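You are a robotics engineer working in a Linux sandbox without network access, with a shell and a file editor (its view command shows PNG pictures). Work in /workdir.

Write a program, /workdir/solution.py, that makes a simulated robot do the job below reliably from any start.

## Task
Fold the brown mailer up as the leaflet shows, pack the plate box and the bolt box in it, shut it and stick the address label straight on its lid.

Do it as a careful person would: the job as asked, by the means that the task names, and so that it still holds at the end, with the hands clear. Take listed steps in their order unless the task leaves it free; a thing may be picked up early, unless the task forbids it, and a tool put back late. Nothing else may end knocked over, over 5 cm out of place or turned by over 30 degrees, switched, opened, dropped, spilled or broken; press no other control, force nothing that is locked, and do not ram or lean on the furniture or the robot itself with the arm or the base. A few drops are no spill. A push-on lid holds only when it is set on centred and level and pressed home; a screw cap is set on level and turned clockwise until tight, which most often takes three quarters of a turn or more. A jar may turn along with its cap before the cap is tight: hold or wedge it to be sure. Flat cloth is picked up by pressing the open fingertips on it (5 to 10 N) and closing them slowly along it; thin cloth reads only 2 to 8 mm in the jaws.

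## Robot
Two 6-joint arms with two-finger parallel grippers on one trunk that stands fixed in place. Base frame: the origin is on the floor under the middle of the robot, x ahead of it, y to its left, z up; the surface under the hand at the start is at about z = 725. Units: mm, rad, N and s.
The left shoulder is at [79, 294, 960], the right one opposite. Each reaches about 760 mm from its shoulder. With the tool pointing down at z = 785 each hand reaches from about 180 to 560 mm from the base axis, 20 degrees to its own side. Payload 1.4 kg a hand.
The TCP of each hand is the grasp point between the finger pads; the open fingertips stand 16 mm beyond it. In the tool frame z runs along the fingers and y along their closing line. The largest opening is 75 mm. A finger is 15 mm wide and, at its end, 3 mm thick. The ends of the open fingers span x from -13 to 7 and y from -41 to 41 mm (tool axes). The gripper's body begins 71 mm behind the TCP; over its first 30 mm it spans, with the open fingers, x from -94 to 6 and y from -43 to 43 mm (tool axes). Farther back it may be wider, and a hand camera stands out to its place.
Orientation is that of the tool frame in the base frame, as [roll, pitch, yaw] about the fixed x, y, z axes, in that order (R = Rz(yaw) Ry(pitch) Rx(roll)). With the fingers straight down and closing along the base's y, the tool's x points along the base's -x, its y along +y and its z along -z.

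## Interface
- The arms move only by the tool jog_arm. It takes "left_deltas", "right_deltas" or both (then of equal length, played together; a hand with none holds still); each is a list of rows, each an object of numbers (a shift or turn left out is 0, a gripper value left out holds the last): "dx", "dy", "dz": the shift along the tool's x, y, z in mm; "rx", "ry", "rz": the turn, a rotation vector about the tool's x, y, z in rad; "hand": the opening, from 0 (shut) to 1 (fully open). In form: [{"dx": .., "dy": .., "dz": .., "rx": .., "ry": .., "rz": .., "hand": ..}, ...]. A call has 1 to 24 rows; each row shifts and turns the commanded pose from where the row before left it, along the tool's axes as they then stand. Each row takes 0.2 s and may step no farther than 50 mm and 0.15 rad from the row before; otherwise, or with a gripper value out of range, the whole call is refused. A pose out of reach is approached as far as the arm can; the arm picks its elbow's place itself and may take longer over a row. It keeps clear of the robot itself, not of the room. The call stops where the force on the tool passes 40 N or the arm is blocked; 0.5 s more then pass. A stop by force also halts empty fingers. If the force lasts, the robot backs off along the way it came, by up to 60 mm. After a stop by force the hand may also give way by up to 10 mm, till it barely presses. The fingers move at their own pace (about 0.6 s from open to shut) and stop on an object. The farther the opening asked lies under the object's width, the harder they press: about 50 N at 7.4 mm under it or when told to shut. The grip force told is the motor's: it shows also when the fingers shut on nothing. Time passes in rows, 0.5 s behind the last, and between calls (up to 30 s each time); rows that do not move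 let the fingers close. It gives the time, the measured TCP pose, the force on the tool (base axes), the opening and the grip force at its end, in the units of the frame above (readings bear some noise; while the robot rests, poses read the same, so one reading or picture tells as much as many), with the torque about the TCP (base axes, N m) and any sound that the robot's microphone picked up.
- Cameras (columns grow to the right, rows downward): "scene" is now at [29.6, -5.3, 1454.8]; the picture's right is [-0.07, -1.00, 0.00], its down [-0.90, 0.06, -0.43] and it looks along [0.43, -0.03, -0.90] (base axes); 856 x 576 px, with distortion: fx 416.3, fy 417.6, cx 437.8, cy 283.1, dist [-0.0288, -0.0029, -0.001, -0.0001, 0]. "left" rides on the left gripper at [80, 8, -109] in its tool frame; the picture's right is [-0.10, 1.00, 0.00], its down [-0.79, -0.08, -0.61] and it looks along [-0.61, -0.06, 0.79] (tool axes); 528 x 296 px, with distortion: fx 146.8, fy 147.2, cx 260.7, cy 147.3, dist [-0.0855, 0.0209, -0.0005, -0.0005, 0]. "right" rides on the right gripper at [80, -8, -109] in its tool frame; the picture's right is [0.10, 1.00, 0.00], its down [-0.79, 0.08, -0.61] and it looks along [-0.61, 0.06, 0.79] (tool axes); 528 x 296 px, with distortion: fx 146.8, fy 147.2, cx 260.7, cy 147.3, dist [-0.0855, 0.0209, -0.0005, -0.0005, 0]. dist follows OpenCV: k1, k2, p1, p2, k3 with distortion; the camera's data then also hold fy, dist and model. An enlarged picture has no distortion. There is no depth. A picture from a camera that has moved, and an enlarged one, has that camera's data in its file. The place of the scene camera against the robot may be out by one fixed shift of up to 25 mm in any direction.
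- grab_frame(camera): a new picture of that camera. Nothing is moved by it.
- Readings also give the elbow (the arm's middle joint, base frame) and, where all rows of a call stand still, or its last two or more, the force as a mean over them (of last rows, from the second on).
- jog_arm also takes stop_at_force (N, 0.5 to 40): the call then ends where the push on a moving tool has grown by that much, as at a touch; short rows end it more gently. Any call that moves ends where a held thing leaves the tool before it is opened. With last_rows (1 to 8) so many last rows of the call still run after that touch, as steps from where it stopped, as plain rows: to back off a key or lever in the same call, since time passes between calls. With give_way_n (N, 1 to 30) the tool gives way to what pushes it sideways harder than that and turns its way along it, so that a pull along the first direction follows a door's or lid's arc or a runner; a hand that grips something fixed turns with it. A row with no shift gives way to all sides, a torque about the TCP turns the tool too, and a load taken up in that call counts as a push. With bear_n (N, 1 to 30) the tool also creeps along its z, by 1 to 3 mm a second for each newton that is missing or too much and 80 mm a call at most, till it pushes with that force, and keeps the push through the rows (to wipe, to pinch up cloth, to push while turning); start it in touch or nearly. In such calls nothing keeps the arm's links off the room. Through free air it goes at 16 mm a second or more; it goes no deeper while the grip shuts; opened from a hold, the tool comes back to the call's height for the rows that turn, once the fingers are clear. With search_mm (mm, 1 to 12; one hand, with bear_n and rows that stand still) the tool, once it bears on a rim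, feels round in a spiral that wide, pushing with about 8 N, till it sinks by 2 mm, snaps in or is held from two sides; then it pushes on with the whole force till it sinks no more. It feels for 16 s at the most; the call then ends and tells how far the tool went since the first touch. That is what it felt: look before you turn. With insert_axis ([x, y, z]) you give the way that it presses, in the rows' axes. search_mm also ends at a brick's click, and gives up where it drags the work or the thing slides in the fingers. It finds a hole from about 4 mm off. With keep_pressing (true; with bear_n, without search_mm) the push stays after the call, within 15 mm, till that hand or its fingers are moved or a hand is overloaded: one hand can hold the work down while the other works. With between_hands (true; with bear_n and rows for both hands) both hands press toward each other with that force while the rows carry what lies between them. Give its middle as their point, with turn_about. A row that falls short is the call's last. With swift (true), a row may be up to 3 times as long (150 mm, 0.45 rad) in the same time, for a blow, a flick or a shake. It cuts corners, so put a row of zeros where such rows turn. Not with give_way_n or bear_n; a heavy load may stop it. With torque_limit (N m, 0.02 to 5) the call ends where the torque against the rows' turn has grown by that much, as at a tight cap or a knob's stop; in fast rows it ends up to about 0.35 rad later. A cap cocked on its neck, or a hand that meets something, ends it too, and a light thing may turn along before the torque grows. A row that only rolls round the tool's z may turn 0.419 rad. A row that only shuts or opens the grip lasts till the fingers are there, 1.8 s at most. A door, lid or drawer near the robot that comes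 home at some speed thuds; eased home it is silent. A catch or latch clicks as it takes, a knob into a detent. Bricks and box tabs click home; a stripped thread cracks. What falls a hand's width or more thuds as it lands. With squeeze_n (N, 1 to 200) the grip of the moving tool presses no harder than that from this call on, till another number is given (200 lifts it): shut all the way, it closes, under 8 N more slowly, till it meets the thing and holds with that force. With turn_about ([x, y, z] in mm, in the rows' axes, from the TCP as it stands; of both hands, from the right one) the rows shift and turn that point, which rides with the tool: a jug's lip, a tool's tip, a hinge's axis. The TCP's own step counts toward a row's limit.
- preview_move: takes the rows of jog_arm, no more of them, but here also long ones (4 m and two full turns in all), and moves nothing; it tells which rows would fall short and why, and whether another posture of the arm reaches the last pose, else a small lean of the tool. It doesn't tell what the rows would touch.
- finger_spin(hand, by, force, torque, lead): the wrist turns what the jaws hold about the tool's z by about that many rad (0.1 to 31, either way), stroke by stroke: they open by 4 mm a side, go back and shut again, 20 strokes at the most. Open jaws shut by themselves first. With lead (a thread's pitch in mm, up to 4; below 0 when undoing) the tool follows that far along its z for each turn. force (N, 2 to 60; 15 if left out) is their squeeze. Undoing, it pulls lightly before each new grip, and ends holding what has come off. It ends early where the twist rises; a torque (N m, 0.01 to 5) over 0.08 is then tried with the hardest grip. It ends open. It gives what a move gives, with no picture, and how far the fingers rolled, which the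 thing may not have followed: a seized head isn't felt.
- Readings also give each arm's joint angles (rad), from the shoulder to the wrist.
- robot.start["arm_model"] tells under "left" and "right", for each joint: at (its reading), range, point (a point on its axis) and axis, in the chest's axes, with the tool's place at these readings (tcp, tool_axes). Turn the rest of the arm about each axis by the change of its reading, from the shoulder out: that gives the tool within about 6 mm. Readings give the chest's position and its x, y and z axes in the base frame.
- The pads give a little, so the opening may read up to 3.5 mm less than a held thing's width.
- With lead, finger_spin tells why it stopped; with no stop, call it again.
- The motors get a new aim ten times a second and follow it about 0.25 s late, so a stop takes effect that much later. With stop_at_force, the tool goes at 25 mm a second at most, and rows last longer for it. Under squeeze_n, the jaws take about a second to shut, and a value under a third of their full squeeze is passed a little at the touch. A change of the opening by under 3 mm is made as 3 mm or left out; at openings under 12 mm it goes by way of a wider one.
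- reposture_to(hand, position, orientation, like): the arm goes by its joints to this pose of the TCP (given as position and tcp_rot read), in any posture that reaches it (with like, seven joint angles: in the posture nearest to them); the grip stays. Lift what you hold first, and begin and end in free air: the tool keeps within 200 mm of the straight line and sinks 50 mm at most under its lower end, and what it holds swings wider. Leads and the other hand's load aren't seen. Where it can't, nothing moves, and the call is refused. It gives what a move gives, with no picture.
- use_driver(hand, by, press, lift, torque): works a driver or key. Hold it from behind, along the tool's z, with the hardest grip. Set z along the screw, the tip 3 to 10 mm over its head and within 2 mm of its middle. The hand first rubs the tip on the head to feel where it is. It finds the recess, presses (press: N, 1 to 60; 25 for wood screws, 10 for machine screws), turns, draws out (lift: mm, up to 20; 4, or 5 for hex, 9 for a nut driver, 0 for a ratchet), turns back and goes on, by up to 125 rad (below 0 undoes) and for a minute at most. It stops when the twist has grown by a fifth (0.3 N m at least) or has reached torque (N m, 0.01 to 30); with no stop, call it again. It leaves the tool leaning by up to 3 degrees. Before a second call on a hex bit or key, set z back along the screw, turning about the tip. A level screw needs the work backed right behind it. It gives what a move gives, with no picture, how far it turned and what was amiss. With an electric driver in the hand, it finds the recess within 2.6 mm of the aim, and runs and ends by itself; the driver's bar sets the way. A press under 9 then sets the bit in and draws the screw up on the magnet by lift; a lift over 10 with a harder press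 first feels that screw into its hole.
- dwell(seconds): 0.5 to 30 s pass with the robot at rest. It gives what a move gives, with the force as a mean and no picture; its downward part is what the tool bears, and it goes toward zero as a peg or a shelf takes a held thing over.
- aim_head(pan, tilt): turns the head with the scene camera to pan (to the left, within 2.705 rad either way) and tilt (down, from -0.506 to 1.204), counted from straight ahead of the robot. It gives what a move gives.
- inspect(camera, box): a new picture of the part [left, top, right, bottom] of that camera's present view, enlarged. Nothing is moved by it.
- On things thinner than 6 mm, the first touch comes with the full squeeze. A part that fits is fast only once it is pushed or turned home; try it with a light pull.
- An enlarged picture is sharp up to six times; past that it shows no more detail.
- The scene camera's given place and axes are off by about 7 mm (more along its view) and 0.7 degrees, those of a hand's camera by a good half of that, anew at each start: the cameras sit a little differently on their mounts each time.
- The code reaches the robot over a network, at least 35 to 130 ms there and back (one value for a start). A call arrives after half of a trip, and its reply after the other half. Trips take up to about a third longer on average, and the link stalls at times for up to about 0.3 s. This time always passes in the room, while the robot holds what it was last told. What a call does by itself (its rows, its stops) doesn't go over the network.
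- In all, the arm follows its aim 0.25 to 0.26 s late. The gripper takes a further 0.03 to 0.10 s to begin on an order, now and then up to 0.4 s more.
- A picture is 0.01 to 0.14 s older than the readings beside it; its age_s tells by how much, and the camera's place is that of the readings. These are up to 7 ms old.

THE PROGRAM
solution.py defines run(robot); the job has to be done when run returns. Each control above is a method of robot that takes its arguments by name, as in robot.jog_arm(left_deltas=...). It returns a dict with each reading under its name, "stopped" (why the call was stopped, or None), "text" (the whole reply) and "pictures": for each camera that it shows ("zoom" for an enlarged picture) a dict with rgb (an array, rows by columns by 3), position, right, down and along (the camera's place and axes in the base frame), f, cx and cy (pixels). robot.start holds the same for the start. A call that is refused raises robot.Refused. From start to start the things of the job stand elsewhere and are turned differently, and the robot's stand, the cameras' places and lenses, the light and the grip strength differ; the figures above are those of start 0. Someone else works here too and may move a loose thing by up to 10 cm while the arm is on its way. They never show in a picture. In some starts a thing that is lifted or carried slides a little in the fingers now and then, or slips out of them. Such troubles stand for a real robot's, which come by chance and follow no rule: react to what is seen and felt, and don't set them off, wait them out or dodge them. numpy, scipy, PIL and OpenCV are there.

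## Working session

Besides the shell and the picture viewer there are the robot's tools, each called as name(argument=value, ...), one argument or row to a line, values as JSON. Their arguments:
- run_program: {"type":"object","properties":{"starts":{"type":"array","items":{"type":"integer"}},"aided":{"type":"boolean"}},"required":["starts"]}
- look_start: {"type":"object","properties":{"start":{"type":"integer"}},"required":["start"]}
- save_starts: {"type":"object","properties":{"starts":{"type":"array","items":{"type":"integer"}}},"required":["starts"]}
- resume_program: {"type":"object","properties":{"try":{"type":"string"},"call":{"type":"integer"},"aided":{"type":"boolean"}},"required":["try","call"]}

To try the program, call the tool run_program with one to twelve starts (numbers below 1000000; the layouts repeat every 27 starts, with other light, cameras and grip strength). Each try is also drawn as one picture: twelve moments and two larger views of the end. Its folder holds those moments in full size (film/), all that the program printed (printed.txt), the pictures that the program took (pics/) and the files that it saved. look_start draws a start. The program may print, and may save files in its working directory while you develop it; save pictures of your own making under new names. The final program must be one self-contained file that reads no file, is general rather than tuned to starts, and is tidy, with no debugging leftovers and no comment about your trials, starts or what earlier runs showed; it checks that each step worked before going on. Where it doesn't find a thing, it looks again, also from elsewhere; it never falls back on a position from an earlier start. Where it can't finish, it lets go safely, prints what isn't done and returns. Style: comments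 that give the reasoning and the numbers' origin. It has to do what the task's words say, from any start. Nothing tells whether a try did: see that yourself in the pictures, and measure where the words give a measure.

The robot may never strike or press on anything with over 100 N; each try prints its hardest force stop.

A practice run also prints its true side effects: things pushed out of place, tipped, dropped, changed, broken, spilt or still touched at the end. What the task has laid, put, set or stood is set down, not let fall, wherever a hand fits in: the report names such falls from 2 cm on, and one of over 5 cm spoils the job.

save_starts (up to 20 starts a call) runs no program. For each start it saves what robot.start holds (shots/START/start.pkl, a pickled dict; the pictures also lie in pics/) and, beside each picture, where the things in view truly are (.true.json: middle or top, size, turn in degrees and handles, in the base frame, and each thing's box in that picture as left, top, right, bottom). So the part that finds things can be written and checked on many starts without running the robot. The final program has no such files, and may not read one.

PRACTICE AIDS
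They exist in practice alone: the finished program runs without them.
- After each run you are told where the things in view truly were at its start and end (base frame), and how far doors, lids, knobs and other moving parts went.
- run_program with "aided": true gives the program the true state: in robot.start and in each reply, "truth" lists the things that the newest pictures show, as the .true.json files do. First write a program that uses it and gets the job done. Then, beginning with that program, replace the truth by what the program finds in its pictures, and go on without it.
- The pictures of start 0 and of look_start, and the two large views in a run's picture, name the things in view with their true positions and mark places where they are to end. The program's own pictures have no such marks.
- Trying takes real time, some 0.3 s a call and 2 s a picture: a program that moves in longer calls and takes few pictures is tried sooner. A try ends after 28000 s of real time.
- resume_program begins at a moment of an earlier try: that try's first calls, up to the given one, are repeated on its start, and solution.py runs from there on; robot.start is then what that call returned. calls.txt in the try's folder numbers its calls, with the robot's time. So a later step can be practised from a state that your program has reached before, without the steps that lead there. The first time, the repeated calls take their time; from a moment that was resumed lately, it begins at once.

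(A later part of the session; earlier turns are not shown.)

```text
truly, parts that move: brown mailer left back ear turns from 90 (shut) to 0 (open) degrees: 0 at the start, 0 to 0.1 on the way, 0 at the end; brown mailer back wall turns from 90 (shut) to 0 (open) degrees: -0 at the start, -0.1 to 0.1 on the way, 0 at the end; brown mailer right front ear turns from 90 (shut) to 0 (open) degrees: -0 at the start, -0 to 0.1 on the way, 0.1 at the end; brown mailer left lid wing turns from 90 (shut) to 0 (open) degrees: 0 at the start, 0 to 0.1 on the way, 0.1 at the end; brown mailer lid turns from 90 (shut) to 0 (open) degrees: -0 at the start, -0 to 0.1 on the way, -0 at the end; brown mailer front wall turns from 90 (shut) to 0 (open) degrees: 0 at the start, -0.1 to 0.1 on the way, 0 at the end; brown mailer left outer wall turns from 90 (shut) to 0 (open) degrees: 0 at the start, -0.1 to 0.4 on the way, 0 at the end; brown mailer right outer wall turns from 90 (shut) to 0 (open) degrees: 0 at the start, 0 to 0.1 on the way, 0 at the end

start 4: the program ran to its end; ended at 1215 s after 594 calls; force stops 0; side effects: none; picture: runs/117_start4/film.png
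truly, at the start (base frame, mm): brown mailer middle [526.0, 241.0, 726.0], turned 155.0 degrees; plate box middle [444.0, 441.0, 735.0], turned 16.0 degrees; brown mailer inside top [524.0, 237.0, 728.0], turned 155.0 degrees; bolt box middle [502.0, 601.0, 734.0], turned 44.0 degrees; address label middle [359.0, -178.0, 800.0], turned -62.0 degrees; brown mailer right lid wing middle [337.0, 125.0, 726.0], turned to 0.0 degrees (shut 90.0, open 0.0); brown mailer tuck flap middle [409.0, -5.0, 726.0], turned to -0.0 degrees (shut 90.0, open 0.0); label feeder middle [399.0, -157.0, 762.0], turned -62.0 degrees; brown mailer lid middle [447.0, 74.0, 726.0], turned to -0.0 degrees (shut 90.0, open 0.0); brown mailer right back ear middle [367.0, 214.0, 726.0], turned to 0.0 degrees (shut 90.0, open 0.0); brown mailer back wall middle [486.0, 156.0, 726.0], turned to -0.0 degrees (shut 90.0, open 0.0); brown mailer left lid wing middle [555.0, 21.0, 726.0], turned to 0.0 degrees (shut 90.0, open 0.0); brown mailer right inner wall middle [337.0, 330.0, 726.0], turned to 0.0 degrees (shut 90.0, open 0.0); brown mailer right outer wall middle [399.0, 301.0, 726.0], turned to 0.0 degrees (shut 90.0, open 0.0); brown mailer right wall top middle [368.0, 316.0, 726.0], turned to 0.0 degrees (shut 90.0, open 0.0); brown mailer left back ear middle [606.0, 101.0, 726.0], turned to 0.0 degrees (shut 90.0, open 0.0)
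truly, at the end (base frame, mm): brown mailer middle [555.0, -199.0, 726.0], turned -99.0 degrees; plate box middle [441.0, 447.0, 735.0], turned 11.0 degrees; brown mailer inside top [559.0, -199.0, 728.0], turned -99.0 degrees; bolt box middle [502.0, 601.0, 734.0], turned 44.0 degrees; address label middle [360.0, -179.0, 800.0], turned -63.0 degrees; brown mailer right front ear middle [471.0, -320.0, 757.0], turned to -1.1 degrees (shut 90.0, open 0.0); brown mailer right inner wall middle [522.0, -404.0, 735.0], turned to 16.0 degrees (shut 90.0, open 0.0); brown mailer right lid wing middle [603.0, -328.0, 850.0], turned to -1.2 degrees (shut 90.0, open 0.0); brown mailer right wall top middle [527.0, -371.0, 727.0], turned to -0.3 degrees (shut 90.0, open 0.0); label feeder middle [400.0, -158.0, 762.0], turned -63.0 degrees; brown mailer right outer wall middle [533.0, -337.0, 727.0], turned to 0.2 degrees (shut 90.0, open 0.0); brown mailer front wall middle [493.0, -189.0, 758.0], turned to 87.6 degrees (shut 90.0, open 0.0); brown mailer right back ear middle [596.0, -339.0, 757.0], turned to -1.0 degrees (shut 90.0, open 0.0); brown mailer tuck flap middle [625.0, -210.0, 937.0], turned to 0.1 degrees (shut 90.0, open 0.0); brown mailer lid middle [621.0, -209.0, 849.0], turned to -0.5 degrees (shut 90.0, open 0.0); brown mailer back wall middle [617.0, -209.0, 758.0], turned to 87.7 degrees (shut 90.0, open 0.0)
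truly, parts that move: brown mailer right lid wing turns from 90 (shut) to 0 (open) degrees: 0 at the start, -1.3 to 0.2 on the way, -1.2 at the end; brown mailer tuck flap turns from 90 (shut) to 0 (open) degrees: -0 at the start, -0 to 0.1 on the way, 0.1 at the end; brown mailer lid turns from 90 (shut) to 0 (open) degrees: -0 at the start, -1.5 to 5.2 on the way, -0.5 at the end; brown mailer right back ear turns from 90 (shut) to 0 (open) degrees: 0 at the start, -4.2 to 0.1 on the way, -1 at the end; brown mailer back wall turns from 90 (shut) to 0 (open) degrees: -0 at the start, -0 to 87.7 on the way, 87.7 at the end; brown mailer left lid wing turns from 90 (shut) to 0 (open) degrees: 0 at the start, -10 to 54.2 on the way, 5.9 at the end; brown mailer right inner wall turns from 90 (shut) to 0 (open) degrees: 0 at the start, -0.3 to 41.8 on the way, 16 at the end; brown mailer right outer wall turns from 90 (shut) to 0 (open) degrees: 0 at the start, -0.1 to 2.1 on the way, 0.2 at the end

start 9: the program ran to its end; ended at 2037 s after 976 calls; force stops 0; side effects: none; picture: runs/117_start9/film.png
truly, at the start (base frame, mm): brown mailer middle [490.0, -145.0, 726.0], turned 79.0 degrees; plate box middle [397.0, 202.0, 735.0], turned 1.0 degrees; brown mailer inside top [486.0, -144.0, 728.0], turned 79.0 degrees; bolt box middle [305.0, 345.0, 734.0], turned 97.0 degrees; address label middle [347.0, -464.0, 800.0], turned -77.0 degrees; brown mailer left lid wing middle [284.0, -227.0, 726.0], turned to 0.0 degrees (shut 90.0, open 0.0); brown mailer left back ear middle [374.0, -257.0, 726.0], turned to 0.0 degrees (shut 90.0, open 0.0); brown mailer back wall middle [398.0, -126.0, 726.0], turned to -0.0 degrees (shut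 90.0, open 0.0); brown mailer lid middle [309.0, -109.0, 726.0], turned to -0.0 degrees (shut 90.0, open 0.0); brown mailer left outer wall middle [463.0, -282.0, 726.0], turned to 0.0 degrees (shut 90.0, open 0.0); brown mailer tuck flap middle [223.0, -92.0, 726.0], turned to -0.0 degrees (shut 90.0, open 0.0); brown mailer left wall top middle [456.0, -316.0, 726.0], turned to 0.0 degrees (shut 90.0, open 0.0); brown mailer left inner wall middle [449.0, -350.0, 726.0], turned to 0.0 degrees (shut 90.0, open 0.0); brown mailer right lid wing middle [331.0, 10.0, 726.0], turned to 0.0 degrees (shut 90.0, open 0.0); brown mailer right back ear middle [425.0, 3.0, 726.0], turned to 0.0 degrees (shut 90.0, open 0.0); brown mailer left front ear middle [554.0, -292.0, 726.0], turned to -0.0 degrees (shut 90.0, open 0.0)
truly, at the end (base frame, mm): brown mailer middle [420.0, 26.0, 726.0], turned -75.0 degrees; plate box middle [452.0, 46.0, 738.0], turned -75.0 degrees; brown mailer inside top [424.0, 27.0, 728.0], turned -75.0 degrees; bolt box middle [408.0, 6.0, 737.0], turned -75.0 degrees; address label middle [419.0, 20.0, 789.0], turned -75.0 degrees; label feeder middle [392.0, -455.0, 762.0], turned -77.0 degrees; brown mailer left wall top middle [392.0, 128.0, 790.0], turned to 87.1 degrees (shut 90.0, open 0.0); brown mailer left outer wall middle [391.0, 131.0, 758.0], turned to 89.6 degrees (shut 90.0, open 0.0); brown mailer left front ear middle [359.0, 118.0, 757.0], turned to 89.5 degrees (shut 90.0, open 0.0); brown mailer left inner wall middle [393.0, 124.0, 759.0], turned to 92.2 degrees (shut 90.0, open 0.0); brown mailer left lid wing middle [394.0, 120.0, 764.0], turned to 89.1 degrees (shut 90.0, open 0.0); brown mailer right front ear middle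 [414.0, -84.0, 757.0], turned to 89.5 degrees (shut 90.0, open 0.0); brown mailer right wall top middle [448.0, -75.0, 790.0], turned to 83.0 degrees (shut 90.0, open 0.0); brown mailer right outer wall middle [448.0, -78.0, 758.0], turned to 89.6 degrees (shut 90.0, open 0.0); brown mailer right inner wall middle [447.0, -72.0, 759.0], turned to 96.3 degrees (shut 90.0, open 0.0); brown mailer right lid wing middle [446.0, -68.0, 764.0], turned to 89.1 degrees (shut 90.0, open 0.0)
truly, parts that move: brown mailer left lid wing turns from 90 (shut) to 0 (open) degrees: 0 at the start, -9.1 to 144.9 on the way, 89.1 at the end; brown mailer left back ear turns from 90 (shut) to 0 (open) degrees: 0 at the start, -3.5 to 154.9 on the way, 89.6 at the end; brown mailer back wall turns from 90 (shut) to 0 (open) degrees: -0 at the start, -0 to 91.2 on the way, 91.2 at the end; brown mailer lid turns from 90 (shut) to 0 (open) degrees: -0 at the start, -39.1 to 91.3 on the way, 91 at the end; brown mailer left outer wall turns from 90 (shut) to 0 (open) degrees: 0 at the start, -0.3 to 91.3 on the way, 89.6 at the end; brown mailer tuck flap turns from 90 (shut) to 0 (open) degrees: -0 at the start, -5.5 to 133 on the way, 88.6 at the end; brown mailer left wall top turns from 90 (shut) to 0 (open) degrees: 0 at the start, -0.3 to 87.8 on the way, 87.1 at the end; brown mailer left inner wall turns from 90 (shut) to 0 (open) degrees: 0 at the start, -0.2 to 123 on the way, 92.2 at the end

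start 14: the program ran to its end; ended at 881 s after 504 calls; force stops 0; side effects: none; picture: runs/117_start14/film.png
truly, at the start (base frame, mm): brown mailer middle [375.0, 160.0, 726.0], turned -98.0 degrees; plate box middle [307.0, 452.0, 735.0], turned 3.0 degrees; brown mailer inside top [379.0, 160.0, 728.0], turned -98.0 degrees; bolt box middle [545.0, 425.0, 734.0], turned 74.0 degrees; address label middle [398.0, -221.0, 800.0], turned -76.0 degrees; brown mailer right front ear middle [264.0, 43.0, 726.0], turned to -0.0 degrees (shut 90.0, open 0.0); brown mailer right wall top middle [349.0, -13.0, 726.0], turned to 0.0 degrees (shut 90.0, open 0.0); brown mailer right outer wall middle [354.0, 22.0, 726.0], turned to 0.0 degrees (shut 90.0, open 0.0); brown mailer right inner wall middle [344.0, -46.0, 726.0], turned to 0.0 degrees (shut 90.0, open 0.0); brown mailer left front ear middle [303.0, 305.0, 726.0], turned to -0.0 degrees (shut 90.0, open 0.0); brown mailer front wall middle [283.0, 174.0, 726.0], turned to 0.0 degrees (shut 90.0, open 0.0); brown mailer right back ear middle [446.0, 16.0, 726.0], turned to 0.0 degrees (shut 90.0, open 0.0); brown mailer left outer wall middle [395.0, 299.0, 726.0], turned to 0.0 degrees (shut 90.0, open 0.0); brown mailer left wall top middle [400.0, 333.0, 726.0], turned to 0.0 degrees (shut 90.0, open 0.0); brown mailer left inner wall middle [406.0, 367.0, 726.0], turned to 0.0 degrees (shut 90.0, open 0.0); brown mailer back wall middle [467.0, 147.0, 726.0], turned to -0.0 degrees (shut 90.0, open 0.0)
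truly, at the end (base frame, mm): brown mailer middle [432.0, 138.0, 727.0], turned -74.0 degrees; plate box middle [307.0, 452.0, 735.0], turned 3.0 degrees; brown mailer inside top [436.0, 139.0, 728.0], turned -74.0 degrees; bolt box middle [545.0, 425.0, 734.0], turned 74.0 degrees; address label middle [398.0, -221.0, 800.0], turned -76.0 degrees; brown mailer left inner wall middle [373.0, 338.0, 735.0], turned to 16.2 degrees (shut 90.0, open 0.0); brown mailer left wall top middle [383.0, 306.0, 727.0], turned to 0.1 degrees (shut 90.0, open 0.0); brown mailer left outer wall middle [393.0, 273.0, 727.0], turned to 0.1 degrees (shut 90.0, open 0.0); brown mailer left front ear middle [307.0, 239.0, 727.0], turned to 0.0 degrees (shut 90.0, open 0.0); label feeder middle [442.0, -210.0, 762.0], turned -76.0 degrees; brown mailer left back ear middle [483.0, 291.0, 727.0], turned to 0.1 degrees (shut 90.0, open 0.0); brown mailer front wall middle [343.0, 112.0, 727.0], turned to 0.1 degrees (shut 90.0, open 0.0); brown mailer left lid wing middle [576.0, 306.0, 727.0], turned to 0.0 degrees (shut 90.0, open 0.0); brown mailer back wall middle [521.0, 164.0, 727.0], turned to -0.0 degrees (shut 90.0, open 0.0); brown mailer lid middle [609.0, 190.0, 726.0], turned to 0.0 degrees (shut 90.0, open 0.0)
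truly, parts that move: brown mailer right front ear turns from 90 (shut) to 0 (open) degrees: -0 at the start, -0 to 0.1 on the way, 0.1 at the end; brown mailer right wall top turns from 90 (shut) to 0 (open) degrees: 0 at the start, -0.1 to 5.4 on the way, 0.1 at the end; brown mailer right outer wall turns from 90 (shut) to 0 (open) degrees: 0 at the start, -0.1 to 0.2 on the way, 0 at the end; brown mailer right inner wall turns from 90 (shut) to 0 (open) degrees: 0 at the start, 0 to 40.9 on the way, 14.9 at the end; brown mailer left front ear turns from 90 (shut) to 0 (open) degrees: -0 at the start, -0 to -0 on the way, 0 at the end; brown mailer front wall turns from 90 (shut) to 0 (open) degrees: 0 at the start, 0 to 1 on the way, 0.1 at the end; brown mailer right back ear turns from 90 (shut) to 0 (open) degrees: 0 at the start, 0 to 0 on the way, 0 at the end; brown mailer left outer wall turns from 90 (shut) to 0 (open) degrees: 0 at the start, -0.1 to 0.1 on the way, 0.1 at the end

start 15: the program ran to its end; ended at 1087 s after 561 calls; force stops 0; side effects: none; picture: runs/117_start15/film.png
truly, at the start (base frame, mm): brown mailer middle [361.0, 179.0, 726.0], turned -109.0 degrees; plate box middle [375.0, 468.0, 735.0], turned -21.0 degrees; brown mailer inside top [365.0, 178.0, 728.0], turned -109.0 degrees; bolt box middle [302.0, 581.0, 734.0], turned -176.0 degrees; address label middle [501.0, -199.0, 800.0], turned -60.0 degrees; brown mailer right wall top middle [303.0, 14.0, 726.0], turned to 0.0 degrees (shut 90.0, open 0.0); brown mailer right inner wall middle [291.0, -18.0, 726.0], turned to 0.0 degrees (shut 90.0, open 0.0); brown mailer right outer wall middle [314.0, 47.0, 726.0], turned to 0.0 degrees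 (shut 90.0, open 0.0); brown mailer right front ear middle [231.0, 85.0, 726.0], turned to -0.0 degrees (shut 90.0, open 0.0); brown mailer right back ear middle [403.0, 24.0, 726.0], turned to 0.0 degrees (shut 90.0, open 0.0); brown mailer front wall middle [274.0, 210.0, 726.0], turned to 0.0 degrees (shut 90.0, open 0.0); brown mailer left front ear middle [319.0, 335.0, 726.0], turned to -0.0 degrees (shut 90.0, open 0.0); brown mailer back wall middle [449.0, 148.0, 726.0], turned to -0.0 degrees (shut 90.0, open 0.0); brown mailer right lid wing middle [496.0, 4.0, 726.0], turned to 0.0 degrees (shut 90.0, open 0.0); brown mailer left wall top middle [419.0, 344.0, 726.0], turned to 0.0 degrees (shut 90.0, open 0.0); brown mailer left inner wall middle [431.0, 377.0, 726.0], turned to 0.0 degrees (shut 90.0, open 0.0)
truly, at the end (base frame, mm): brown mailer middle [429.0, 159.0, 726.0], turned -71.0 degrees; plate box middle [375.0, 468.0, 735.0], turned -21.0 degrees; brown mailer inside top [433.0, 160.0, 728.0], turned -71.0 degrees; bolt box middle [302.0, 581.0, 734.0], turned -176.0 degrees; address label middle [501.0, -199.0, 800.0], turned -60.0 degrees; brown mailer left inner wall middle [361.0, 356.0, 734.0], turned to 13.5 degrees (shut 90.0, open 0.0); brown mailer left front ear middle [322.0, 262.0, 756.0], turned to -0.3 degrees (shut 90.0, open 0.0); brown mailer left wall top middle [372.0, 324.0, 727.0], turned to 0.1 degrees (shut 90.0, open 0.0); brown mailer left outer wall middle [384.0, 291.0, 727.0], turned to 0.1 degrees (shut 90.0, open 0.0); brown mailer left back ear middle [473.0, 314.0, 727.0], turned to 0.2 degrees (shut 90.0, open 0.0); brown mailer front wall middle [365.0, 137.0, 757.0], turned to 77.8 degrees (shut 90.0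, open 0.0); brown mailer left lid wing middle [567.0, 330.0, 739.0], turned to 32.3 degrees (shut 90.0, open 0.0); brown mailer back wall middle [518.0, 189.0, 727.0], turned to 0.0 degrees (shut 90.0, open 0.0); label feeder middle [540.0, -176.0, 762.0], turned -60.0 degrees; brown mailer lid middle [604.0, 219.0, 727.0], turned to -0.0 degrees (shut 90.0, open 0.0)
truly, parts that move: brown mailer right wall top turns from 90 (shut) to 0 (open) degrees: 0 at the start, -0.1 to 1.7 on the way, 0.1 at the end; brown mailer right inner wall turns from 90 (shut) to 0 (open) degrees: 0 at the start, -0.1 to 44.7 on the way, 17.6 at the end; brown mailer right outer wall turns from 90 (shut) to 0 (open) degrees: 0 at the start, -0.1 to 0.4 on the way, 0 at the end; brown mailer right front ear turns from 90 (shut) to 0 (open) degrees: -0 at the start, -0.4 to -0 on the way, -0.4 at the end; brown mailer right back ear turns from 90 (shut) to 0 (open) degrees: 0 at the start, 0 to 0.3 on the way, 0.2 at the end; brown mailer front wall turns from 90 (shut) to 0 (open) degrees: 0 at the start, 0 to 133 on the way, 77.8 at the end; brown mailer left front ear turns from 90 (shut) to 0 (open) degrees: -0 at the start, -0.4 to -0 on the way, -0.3 at the end; brown mailer back wall turns from 90 (shut) to 0 (open) degrees: -0 at the start, -0 to -0 on the way, 0 at the end

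start 17: the program ran to its end; ended at 1617 s after 768 calls; force stops 1, the hardest at 40 N; side effects: none; picture: runs/117_start17/film.png
truly, at the start (base frame, mm): brown mailer middle [379.0, 53.0, 726.0], turned -71.0 degrees; plate box middle [469.0, 461.0, 735.0], turned -67.0 degrees; brown mailer inside top [382.0, 54.0, 728.0], turned -71.0 degrees; bolt box middle [589.0, 329.0, 734.0], turned -70.0 degrees; address label middle [538.0, -384.0, 800.0], turned -126.0 degrees; brown mailer front wall middle [291.0, 23.0, 726.0], turned to 0.0 degrees (shut 90.0, open 0.0); brown mailer right front ear middle [335.0, -102.0, 726.0], turned to -0.0 degrees (shut 90.0, open 0.0); brown mailer right outer wall middle [424.0, -80.0, 726.0], turned to 0.0 degrees (shut 90.0, open 0.0); brown mailer right wall top middle [435.0, -113.0, 726.0], turned to 0.0 degrees (shut 90.0, open 0.0); brown mailer left front ear middle [249.0, 148.0, 726.0], turned to -0.0 degrees (shut 90.0, open 0.0); brown mailer right inner wall middle [446.0, -145.0, 726.0], turned to 0.0 degrees (shut 90.0, open 0.0); brown mailer back wall middle [467.0, 83.0, 726.0], turned to -0.0 degrees (shut 90.0, open 0.0); brown mailer left outer wall middle [333.0, 185.0, 726.0], turned to 0.0 degrees (shut 90.0, open 0.0); brown mailer right back ear middle [508.0, -43.0, 726.0], turned to 0.0 degrees (shut 90.0, open 0.0); brown mailer left wall top middle [322.0, 218.0, 726.0], turned to 0.0 degrees (shut 90.0, open 0.0); brown mailer left back ear middle [422.0, 208.0, 726.0], turned to 0.0 degrees (shut 90.0, open 0.0)
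truly, at the end (base frame, mm): 
truly, parts that move: brown mailer front wall turns from 90 (shut) to 0 (open) degrees: 0 at the start, 0 to 134.2 on the way, 89.4 at the end; brown mailer right front ear turns from 90 (shut) to 0 (open) degrees: -0 at the start, -0.5 to 155.7 on the way, 89.5 at the end; brown mailer right outer wall turns from 90 (shut) to 0 (open) degrees: 0 at the start, 0 to 90.5 on the way, 89.6 at the end; brown mailer right wall top turns from 90 (shut) to 0 (open) degrees: 0 at the start, -0.1 to 87.6 on the way, 87 at the end; brown mailer left front ear turns from 90 (shut) to 0 (open) degrees: -0 at the start, -0.5 to 155.2 on the way, 89.6 at the end; brown mailer right inner wall turns from 90 (shut) to 0 (open) degrees: 0 at the start, 0 to 131.2 on the way, 92.3 at the end; brown mailer back wall turns from 90 (shut) to 0 (open) degrees: -0 at the start, -0 to 91.2 on the way, 90.7 at the end; brown mailer left outer wall turns from 90 (shut) to 0 (open) degrees: 0 at the start, -0.1 to 91 on the way, 89.8 at the end

start 19: the program ran to its end; ended at 1558 s after 751 calls; force stops 0; side effects: none; picture: runs/117_start19/film.png
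truly, at the start (base frame, mm): brown mailer middle [404.0, -72.0, 726.0], turned -84.0 degrees; plate box middle [614.0, 245.0, 735.0], turned 79.0 degrees; brown mailer inside top [408.0, -72.0, 728.0], turned -84.0 degrees; bolt box middle [399.0, 259.0, 734.0], turned 28.0 degrees; address label middle [604.0, -408.0, 800.0], turned -93.0 degrees; brown mailer left inner wall middle [383.0, 136.0, 726.0], turned to 0.0 degrees (shut 90.0, open 0.0); brown mailer left wall top middle [386.0, 102.0, 726.0], turned to 0.0 degrees (shut 90.0, open 0.0); brown mailer left outer wall middle [390.0, 67.0, 726.0], turned to 0.0 degrees (shut 90.0, open 0.0); brown mailer left front ear middle [299.0, 50.0, 726.0], turned to -0.0 degrees (shut 90.0, open 0.0); brown mailer left back ear middle [482.0, 69.0, 726.0], turned to 0.0 degrees (shut 90.0, open 0.0); brown mailer front wall middle [312.0, -82.0, 726.0], turned to 0.0 degrees (shut 90.0, open 0.0); brown mailer right front ear middle [327.0, -213.0, 726.0], turned to -0.0 degrees (shut 90.0, open 0.0); brown mailer right outer wall middle [419.0, -211.0, 726.0], turned to 0.0 degrees (shut 90.0, open 0.0); brown mailer left lid wing middle [576.0, 67.0, 726.0], turned to 0.0 degrees (shut 90.0, open 0.0); brown mailer right wall top middle [422.0, -246.0, 726.0], turned to 0.0 degrees (shut 90.0, open 0.0); brown mailer back wall middle [497.0, -63.0, 726.0], turned to -0.0 degrees (shut 90.0, open 0.0)
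truly, at the end (base frame, mm): brown mailer middle [461.0, -43.0, 726.0], turned -70.0 degrees; plate box middle [489.0, -14.0, 738.0], turned 110.0 degrees; brown mailer inside top [465.0, -41.0, 728.0], turned -70.0 degrees; bolt box middle [453.0, -60.0, 737.0], turned -71.0 degrees; address label middle [460.0, -48.0, 789.0], turned -70.0 degrees; brown mailer right front ear middle [464.0, -153.0, 757.0], turned to 89.5 degrees (shut 90.0, open 0.0); brown mailer right wall top middle [496.0, -142.0, 790.0], turned to 84.3 degrees (shut 90.0, open 0.0); brown mailer right outer wall middle [497.0, -145.0, 758.0], turned to 89.6 degrees (shut 90.0, open 0.0); brown mailer right lid wing middle [494.0, -134.0, 764.0], turned to 89.1 degrees (shut 90.0, open 0.0); brown mailer right inner wall middle [495.0, -138.0, 759.0], turned to 95.0 degrees (shut 90.0, open 0.0); label feeder middle [649.0, -410.0, 762.0], turned -93.0 degrees; brown mailer left wall top middle [425.0, 56.0, 790.0], turned to 88.8 degrees (shut 90.0, open 0.0); brown mailer front wall middle [402.0, -64.0, 758.0], turned to 89.2 degrees (shut 90.0, open 0.0); brown mailer tuck flap middle [405.0, -63.0, 757.0], turned to 88.6 degrees (shut 90.0, open 0.0); brown mailer left outer wall middle [424.0, 59.0, 758.0], turned to 89.6 degrees (shut 90.0, open 0.0); brown mailer left inner wall middle [426.0, 53.0, 759.0], turned to 90.6 degrees (shut 90.0, open 0.0)
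truly, parts that move: brown mailer left inner wall turns from 90 (shut) to 0 (open) degrees: 0 at the start, 0 to 122.7 on the way, 90.6 at the end; brown mailer left wall top turns from 90 (shut) to 0 (open) degrees: 0 at the start, 0 to 89.7 on the way, 88.8 at the end; brown mailer left outer wall turns from 90 (shut) to 0 (open) degrees: 0 at the start, -0.1 to 90.7 on the way, 89.6 at the end; brown mailer left front ear turns from 90 (shut) to 0 (open) degrees: -0 at the start, -0.6 to 155.2 on the way, 89.5 at the end; brown mailer left back ear turns from 90 (shut) to 0 (open) degrees: 0 at the start, -3 to 154.9 on the way, 89.6 at the end; brown mailer front wall turns from 90 (shut) to 0 (open) degrees: 0 at the start, 0 to 134.3 on the way, 89.2 at the end; brown mailer right front ear turns from 90 (shut) to 0 (open) degrees: -0 at the start, -0.6 to 158.8 on the way, 89.5 at the end; brown mailer right outer wall turns from 90 (shut) to 0 (open) degrees: 0 at the start, -0.1 to 90.5 on the way, 89.6 at the end

start 22: the program ran to its end; ended at 1647 s after 815 calls; force stops 1, the hardest at 40 N; side effects: kit label is still touched; picture: runs/117_start22/film.png
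truly, at the start (base frame, mm): brown mailer middle [382.0, -15.0, 726.0], turned -69.0 degrees; plate box middle [450.0, 444.0, 735.0], turned 128.0 degrees; brown mailer inside top [386.0, -14.0, 728.0], turned -69.0 degrees; bolt box middle [610.0, 383.0, 734.0], turned 145.0 degrees; address label middle [369.0, -329.0, 800.0], turned -83.0 degrees; brown mailer front wall middle [295.0, -48.0, 726.0], turned to 0.0 degrees (shut 90.0, open 0.0); brown mailer right front ear middle [343.0, -172.0, 726.0], turned to -0.0 degrees (shut 90.0, open 0.0); brown mailer right outer wall middle [432.0, -146.0, 726.0], turned to 0.0 degrees (shut 90.0, open 0.0); brown mailer right wall top middle [444.0, -179.0, 726.0], turned to 0.0 degrees (shut 90.0, open 0.0); brown mailer right inner wall middle [456.0, -211.0, 726.0], turned to 0.0 degrees (shut 90.0, open 0.0); brown mailer back wall middle [469.0, 18.0, 726.0], turned to -0.0 degrees (shut 90.0, open 0.0); brown mailer right back ear middle [515.0, -107.0, 726.0], turned to 0.0 degrees (shut 90.0, open 0.0); brown mailer left front ear middle [249.0, 76.0, 726.0], turned to -0.0 degrees (shut 90.0, open 0.0); brown mailer left outer wall middle [332.0, 115.0, 726.0], turned to 0.0 degrees (shut 90.0, open 0.0); label feeder middle [414.0, -324.0, 762.0], turned -83.0 degrees; brown mailer left wall top middle [320.0, 148.0, 726.0], turned to 0.0 degrees (shut 90.0, open 0.0)
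truly, at the end (base frame, mm): brown mailer middle [449.0, 63.0, 726.0], turned -67.0 degrees; plate box middle [476.0, 93.0, 738.0], turned 113.0 degrees; bolt box middle [438.0, 40.0, 737.0], turned 113.0 degrees; address label middle [355.0, -438.0, 851.0], turned -13.0 degrees; label feeder middle [414.0, -324.0, 762.0], turned -83.0 degrees; brown mailer left wall top middle [408.0, 160.0, 790.0], turned to 85.4 degrees (shut 90.0, open 0.0); brown mailer left outer wall middle [407.0, 163.0, 758.0], turned to 89.6 degrees (shut 90.0, open 0.0); brown mailer left front ear middle [377.0, 146.0, 757.0], turned to 89.5 degrees (shut 90.0, open 0.0); brown mailer left inner wall middle [410.0, 156.0, 759.0], turned to 93.9 degrees (shut 90.0, open 0.0); brown mailer left lid wing middle [412.0, 153.0, 764.0], turned to 89.1 degrees (shut 90.0, open 0.0); brown mailer right front ear middle [458.0, -47.0, 757.0], turned to 89.5 degrees (shut 90.0, open 0.0); brown mailer right wall top middle [490.0, -34.0, 790.0], turned to 84.5 degrees (shut 90.0, open 0.0); brown mailer lid middle [450.0, 63.0, 787.0], turned to 91.3 degrees (shut 90.0, open 0.0); leaflet middle [776.0, -341.0, 858.0], turned -101.0 degrees; brown mailer right outer wall middle [491.0, -37.0, 758.0], turned to 89.6 degrees (shut 90.0, open 0.0); brown mailer right inner wall middle [488.0, -31.0, 759.0], turned to 94.8 degrees (shut 90.0, open 0.0)
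truly, parts that move: brown mailer front wall turns from 90 (shut) to 0 (open) degrees: 0 at the start, 0 to 134.4 on the way, 89.4 at the end; brown mailer right front ear turns from 90 (shut) to 0 (open) degrees: -0 at the start, -0.9 to 156.5 on the way, 89.5 at the end; brown mailer right outer wall turns from 90 (shut) to 0 (open) degrees: 0 at the start, -0.1 to 90.5 on the way, 89.6 at the end; brown mailer right wall top turns from 90 (shut) to 0 (open) degrees: 0 at the start, -0.1 to 86.1 on the way, 84.5 at the end; brown mailer right inner wall turns from 90 (shut) to 0 (open) degrees: 0 at the start, -0.3 to 134.3 on the way, 94.8 at the end; brown mailer back wall turns from 90 (shut) to 0 (open) degrees: -0 at the start, -0 to 91.2 on the way, 90.7 at the end; brown mailer right back ear turns from 90 (shut) to 0 (open) degrees: 0 at the start, -4.1 to 165.1 on the way, 89.6 at the end; brown mailer left front ear turns from 90 (shut) to 0 (open) degrees: -0 at the start, -0.9 to 156.6 on the way, 89.5 at the end

start 25: the program did not end by itself; ended at 132 s after 80 calls; force stops 0; side effects: none; picture: runs/117_start25/film.png
truly, at the start (base frame, mm): brown mailer middle [445.0, 136.0, 726.0], turned -92.0 degrees; plate box middle [441.0, 571.0, 735.0], turned -131.0 degrees; brown mailer inside top [449.0, 136.0, 728.0], turned -92.0 degrees; bolt box middle [590.0, 327.0, 734.0], turned -3.0 degrees; address label middle [565.0, -279.0, 800.0], turned -70.0 degrees; brown mailer left front ear middle [358.0, 272.0, 726.0], turned to -0.0 degrees (shut 90.0, open 0.0); brown mailer right front ear middle [348.0, 7.0, 726.0], turned to -0.0 degrees (shut 90.0, open 0.0); brown mailer front wall middle [352.0,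 139.0, 726.0], turned to 0.0 degrees (shut 90.0, open 0.0); brown mailer left outer wall middle [450.0, 276.0, 726.0], turned to 0.0 degrees (shut 90.0, open 0.0); brown mailer left wall top middle [451.0, 311.0, 726.0], turned to 0.0 degrees (shut 90.0, open 0.0); brown mailer right outer wall middle [439.0, -4.0, 726.0], turned to 0.0 degrees (shut 90.0, open 0.0); brown mailer right wall top middle [438.0, -39.0, 726.0], turned to 0.0 degrees (shut 90.0, open 0.0); brown mailer left inner wall middle [452.0, 345.0, 726.0], turned to 0.0 degrees (shut 90.0, open 0.0); brown mailer right inner wall middle [437.0, -73.0, 726.0], turned to 0.0 degrees (shut 90.0, open 0.0); brown mailer left back ear middle [541.0, 265.0, 726.0], turned to 0.0 degrees (shut 90.0, open 0.0); brown mailer right back ear middle [531.0, 0.0, 726.0], turned to 0.0 degrees (shut 90.0, open 0.0)
truly, at the end (base frame, mm): brown mailer middle [445.0, 136.0, 727.0], turned -92.0 degrees; plate box middle [441.0, 571.0, 735.0], turned -131.0 degrees; brown mailer inside top [449.0, 136.0, 728.0], turned -92.0 degrees; bolt box middle [590.0, 327.0, 734.0], turned -3.0 degrees; address label middle [565.0, -279.0, 800.0], turned -70.0 degrees; brown mailer left front ear middle [358.0, 272.0, 727.0], turned to 0.0 degrees (shut 90.0, open 0.0); brown mailer left inner wall middle [452.0, 345.0, 727.0], turned to -0.0 degrees (shut 90.0, open 0.0); brown mailer left wall top middle [451.0, 311.0, 727.0], turned to -0.0 degrees (shut 90.0, open 0.0); brown mailer left outer wall middle [450.0, 276.0, 727.0], turned to -0.0 degrees (shut 90.0, open 0.0); brown mailer front wall middle [352.0, 139.0, 727.0], turned to -0.0 degrees (shut 90.0, open 0.0); brown mailer left back ear middle [541.0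, 265.0, 727.0], turned to -0.0 degrees (shut 90.0, open 0.0); label feeder middle [607.0, -263.0, 762.0], turned -70.0 degrees; brown mailer right inner wall middle [437.0, -73.0, 727.0], turned to -0.0 degrees (shut 90.0, open 0.0); brown mailer back wall middle [538.0, 133.0, 727.0], turned to -0.0 degrees (shut 90.0, open 0.0); brown mailer left lid wing middle [634.0, 250.0, 726.0], turned to 0.0 degrees (shut 90.0, open 0.0)
truly, parts that move: brown mailer left front ear turns from 90 (shut) to 0 (open) degrees: -0 at the start, -0 to -0 on the way, 0 at the end; brown mailer right front ear turns from 90 (shut) to 0 (open) degrees: -0 at the start, -0 to -0 on the way, 0 at the end; brown mailer front wall turns from 90 (shut) to 0 (open) degrees: 0 at the start, 0 to 0 on the way, -0 at the end; brown mailer left outer wall turns from 90 (shut) to 0 (open) degrees: 0 at the start, 0 to 0 on the way, -0 at the end; brown mailer left wall top turns from 90 (shut) to 0 (open) degrees: 0 at the start, 0 to 0 on the way, -0 at the end; brown mailer right outer wall turns from 90 (shut) to 0 (open) degrees: 0 at the start, 0 to 0 on the way, 0 at the end; brown mailer right wall top turns from 90 (shut) to 0 (open) degrees: 0 at the start, 0 to 0 on the way, -0 at the end; brown mailer left inner wall turns from 90 (shut) to 0 (open) degrees: 0 at the start, 0 to 0 on the way, -0 at the end

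start 26: the program did not end by itself; ended at 121 s after 70 calls; force stops 0; side effects: none; picture: runs/117_start26/film.png
truly, at the start (base frame, mm): brown mailer middle [352.0, 109.0, 726.0], turned -55.0 degrees; plate box middle [269.0, 583.0, 735.0], turned 71.0 degrees; brown mailer inside top [355.0, 111.0, 728.0], turned -55.0 degrees; bolt box middle [511.0, 440.0, 734.0], turned -35.0 degrees; address label middle [458.0, -201.0, 800.0], turned -88.0 degrees; brown mailer front wall middle [276.0, 56.0, 726.0], turned to 0.0 degrees (shut 90.0, open 0.0); brown mailer right front ear middle [354.0, -52.0, 726.0], turned to -0.0 degrees (shut 90.0, open 0.0); brown mailer right outer wall middle [433.0, -5.0, 726.0], turned to 0.0 degrees (shut 90.0, open 0.0); brown mailer left front ear middle [201.0, 164.0, 726.0], turned to -0.0 degrees (shut 90.0, open 0.0); brown mailer left inner wall middle [231.0, 280.0, 726.0], turned to 0.0 degrees (shut 90.0, open 0.0); brown mailer left wall top middle [251.0, 252.0, 726.0], turned to 0.0 degrees (shut 90.0, open 0.0); brown mailer right wall top middle [453.0, -34.0, 726.0], turned to 0.0 degrees (shut 90.0, open 0.0); brown mailer left outer wall middle [271.0, 223.0, 726.0], turned to 0.0 degrees (shut 90.0, open 0.0); brown mailer left back ear middle [351.0, 270.0, 726.0], turned to 0.0 degrees (shut 90.0, open 0.0); brown mailer right inner wall middle [473.0, -62.0, 726.0], turned to 0.0 degrees (shut 90.0, open 0.0); brown mailer back wall middle [428.0, 163.0, 726.0], turned to -0.0 degrees (shut 90.0, open 0.0)
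truly, at the end (base frame, mm): brown mailer middle [352.0, 109.0, 727.0], turned -55.0 degrees; plate box middle [269.0, 583.0, 735.0], turned 71.0 degrees; brown mailer inside top [355.0, 111.0, 728.0], turned -55.0 degrees; bolt box middle [511.0, 440.0, 734.0], turned -35.0 degrees; address label middle [458.0, -201.0, 800.0], turned -88.0 degrees; brown mailer left inner wall middle [231.0, 280.0, 727.0], turned to -0.0 degrees (shut 90.0, open 0.0); brown mailer left back ear middle [351.0, 270.0, 727.0], turned to 0.0 degrees (shut 90.0, open 0.0); brown mailer left wall top middle [251.0, 252.0, 727.0], turned to -0.0 degrees (shut 90.0, open 0.0); brown mailer left lid wing middle [434.0, 315.0, 727.0], turned to 0.0 degrees (shut 90.0, open 0.0); brown mailer left outer wall middle [271.0, 223.0, 727.0], turned to 0.0 degrees (shut 90.0, open 0.0); brown mailer left front ear middle [201.0, 164.0, 726.0], turned to -0.0 degrees (shut 90.0, open 0.0); brown mailer back wall middle [428.0, 163.0, 727.0], turned to -0.0 degrees (shut 90.0, open 0.0); label feeder middle [504.0, -200.0, 762.0], turned -88.0 degrees; brown mailer lid middle [503.0, 216.0, 726.0], turned to 0.0 degrees (shut 90.0, open 0.0); brown mailer tuck flap middle [574.0, 266.0, 726.0], turned to -0.0 degrees (shut 90.0, open 0.0); brown mailer front wall middle [276.0, 56.0, 726.0], turned to 0.0 degrees (shut 90.0, open 0.0)
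truly, parts that move: brown mailer front wall turns from 90 (shut) to 0 (open) degrees: 0 at the start, 0 to 0 on the way, 0 at the end; brown mailer right front ear turns from 90 (shut) to 0 (open) degrees: -0 at the start, -0 to -0 on the way, 0 at the end; brown mailer right outer wall turns from 90 (shut) to 0 (open) degrees: 0 at the start, 0 to 0 on the way, 0 at the end; brown mailer left front ear turns from 90 (shut) to 0 (open) degrees: -0 at the start, -0 to -0 on the way, -0 at the end; brown mailer left inner wall turns from 90 (shut) to 0 (open) degrees: 0 at the start, 0 to 0 on the way, -0 at the end; brown mailer left wall top turns from 90 (shut) to 0 (open) degrees: 0 at the start, 0 to 0 on the way, -0 at the end; brown mailer right wall top turns from 90 (shut) to 0 (open) degrees: 0 at the start, 0 to 0 on the way, -0 at the end; brown mailer left outer wall turns from 90 (shut) to 0 (open) degrees: 0 at the start, 0 to 0 on the way, 0 at the end
```

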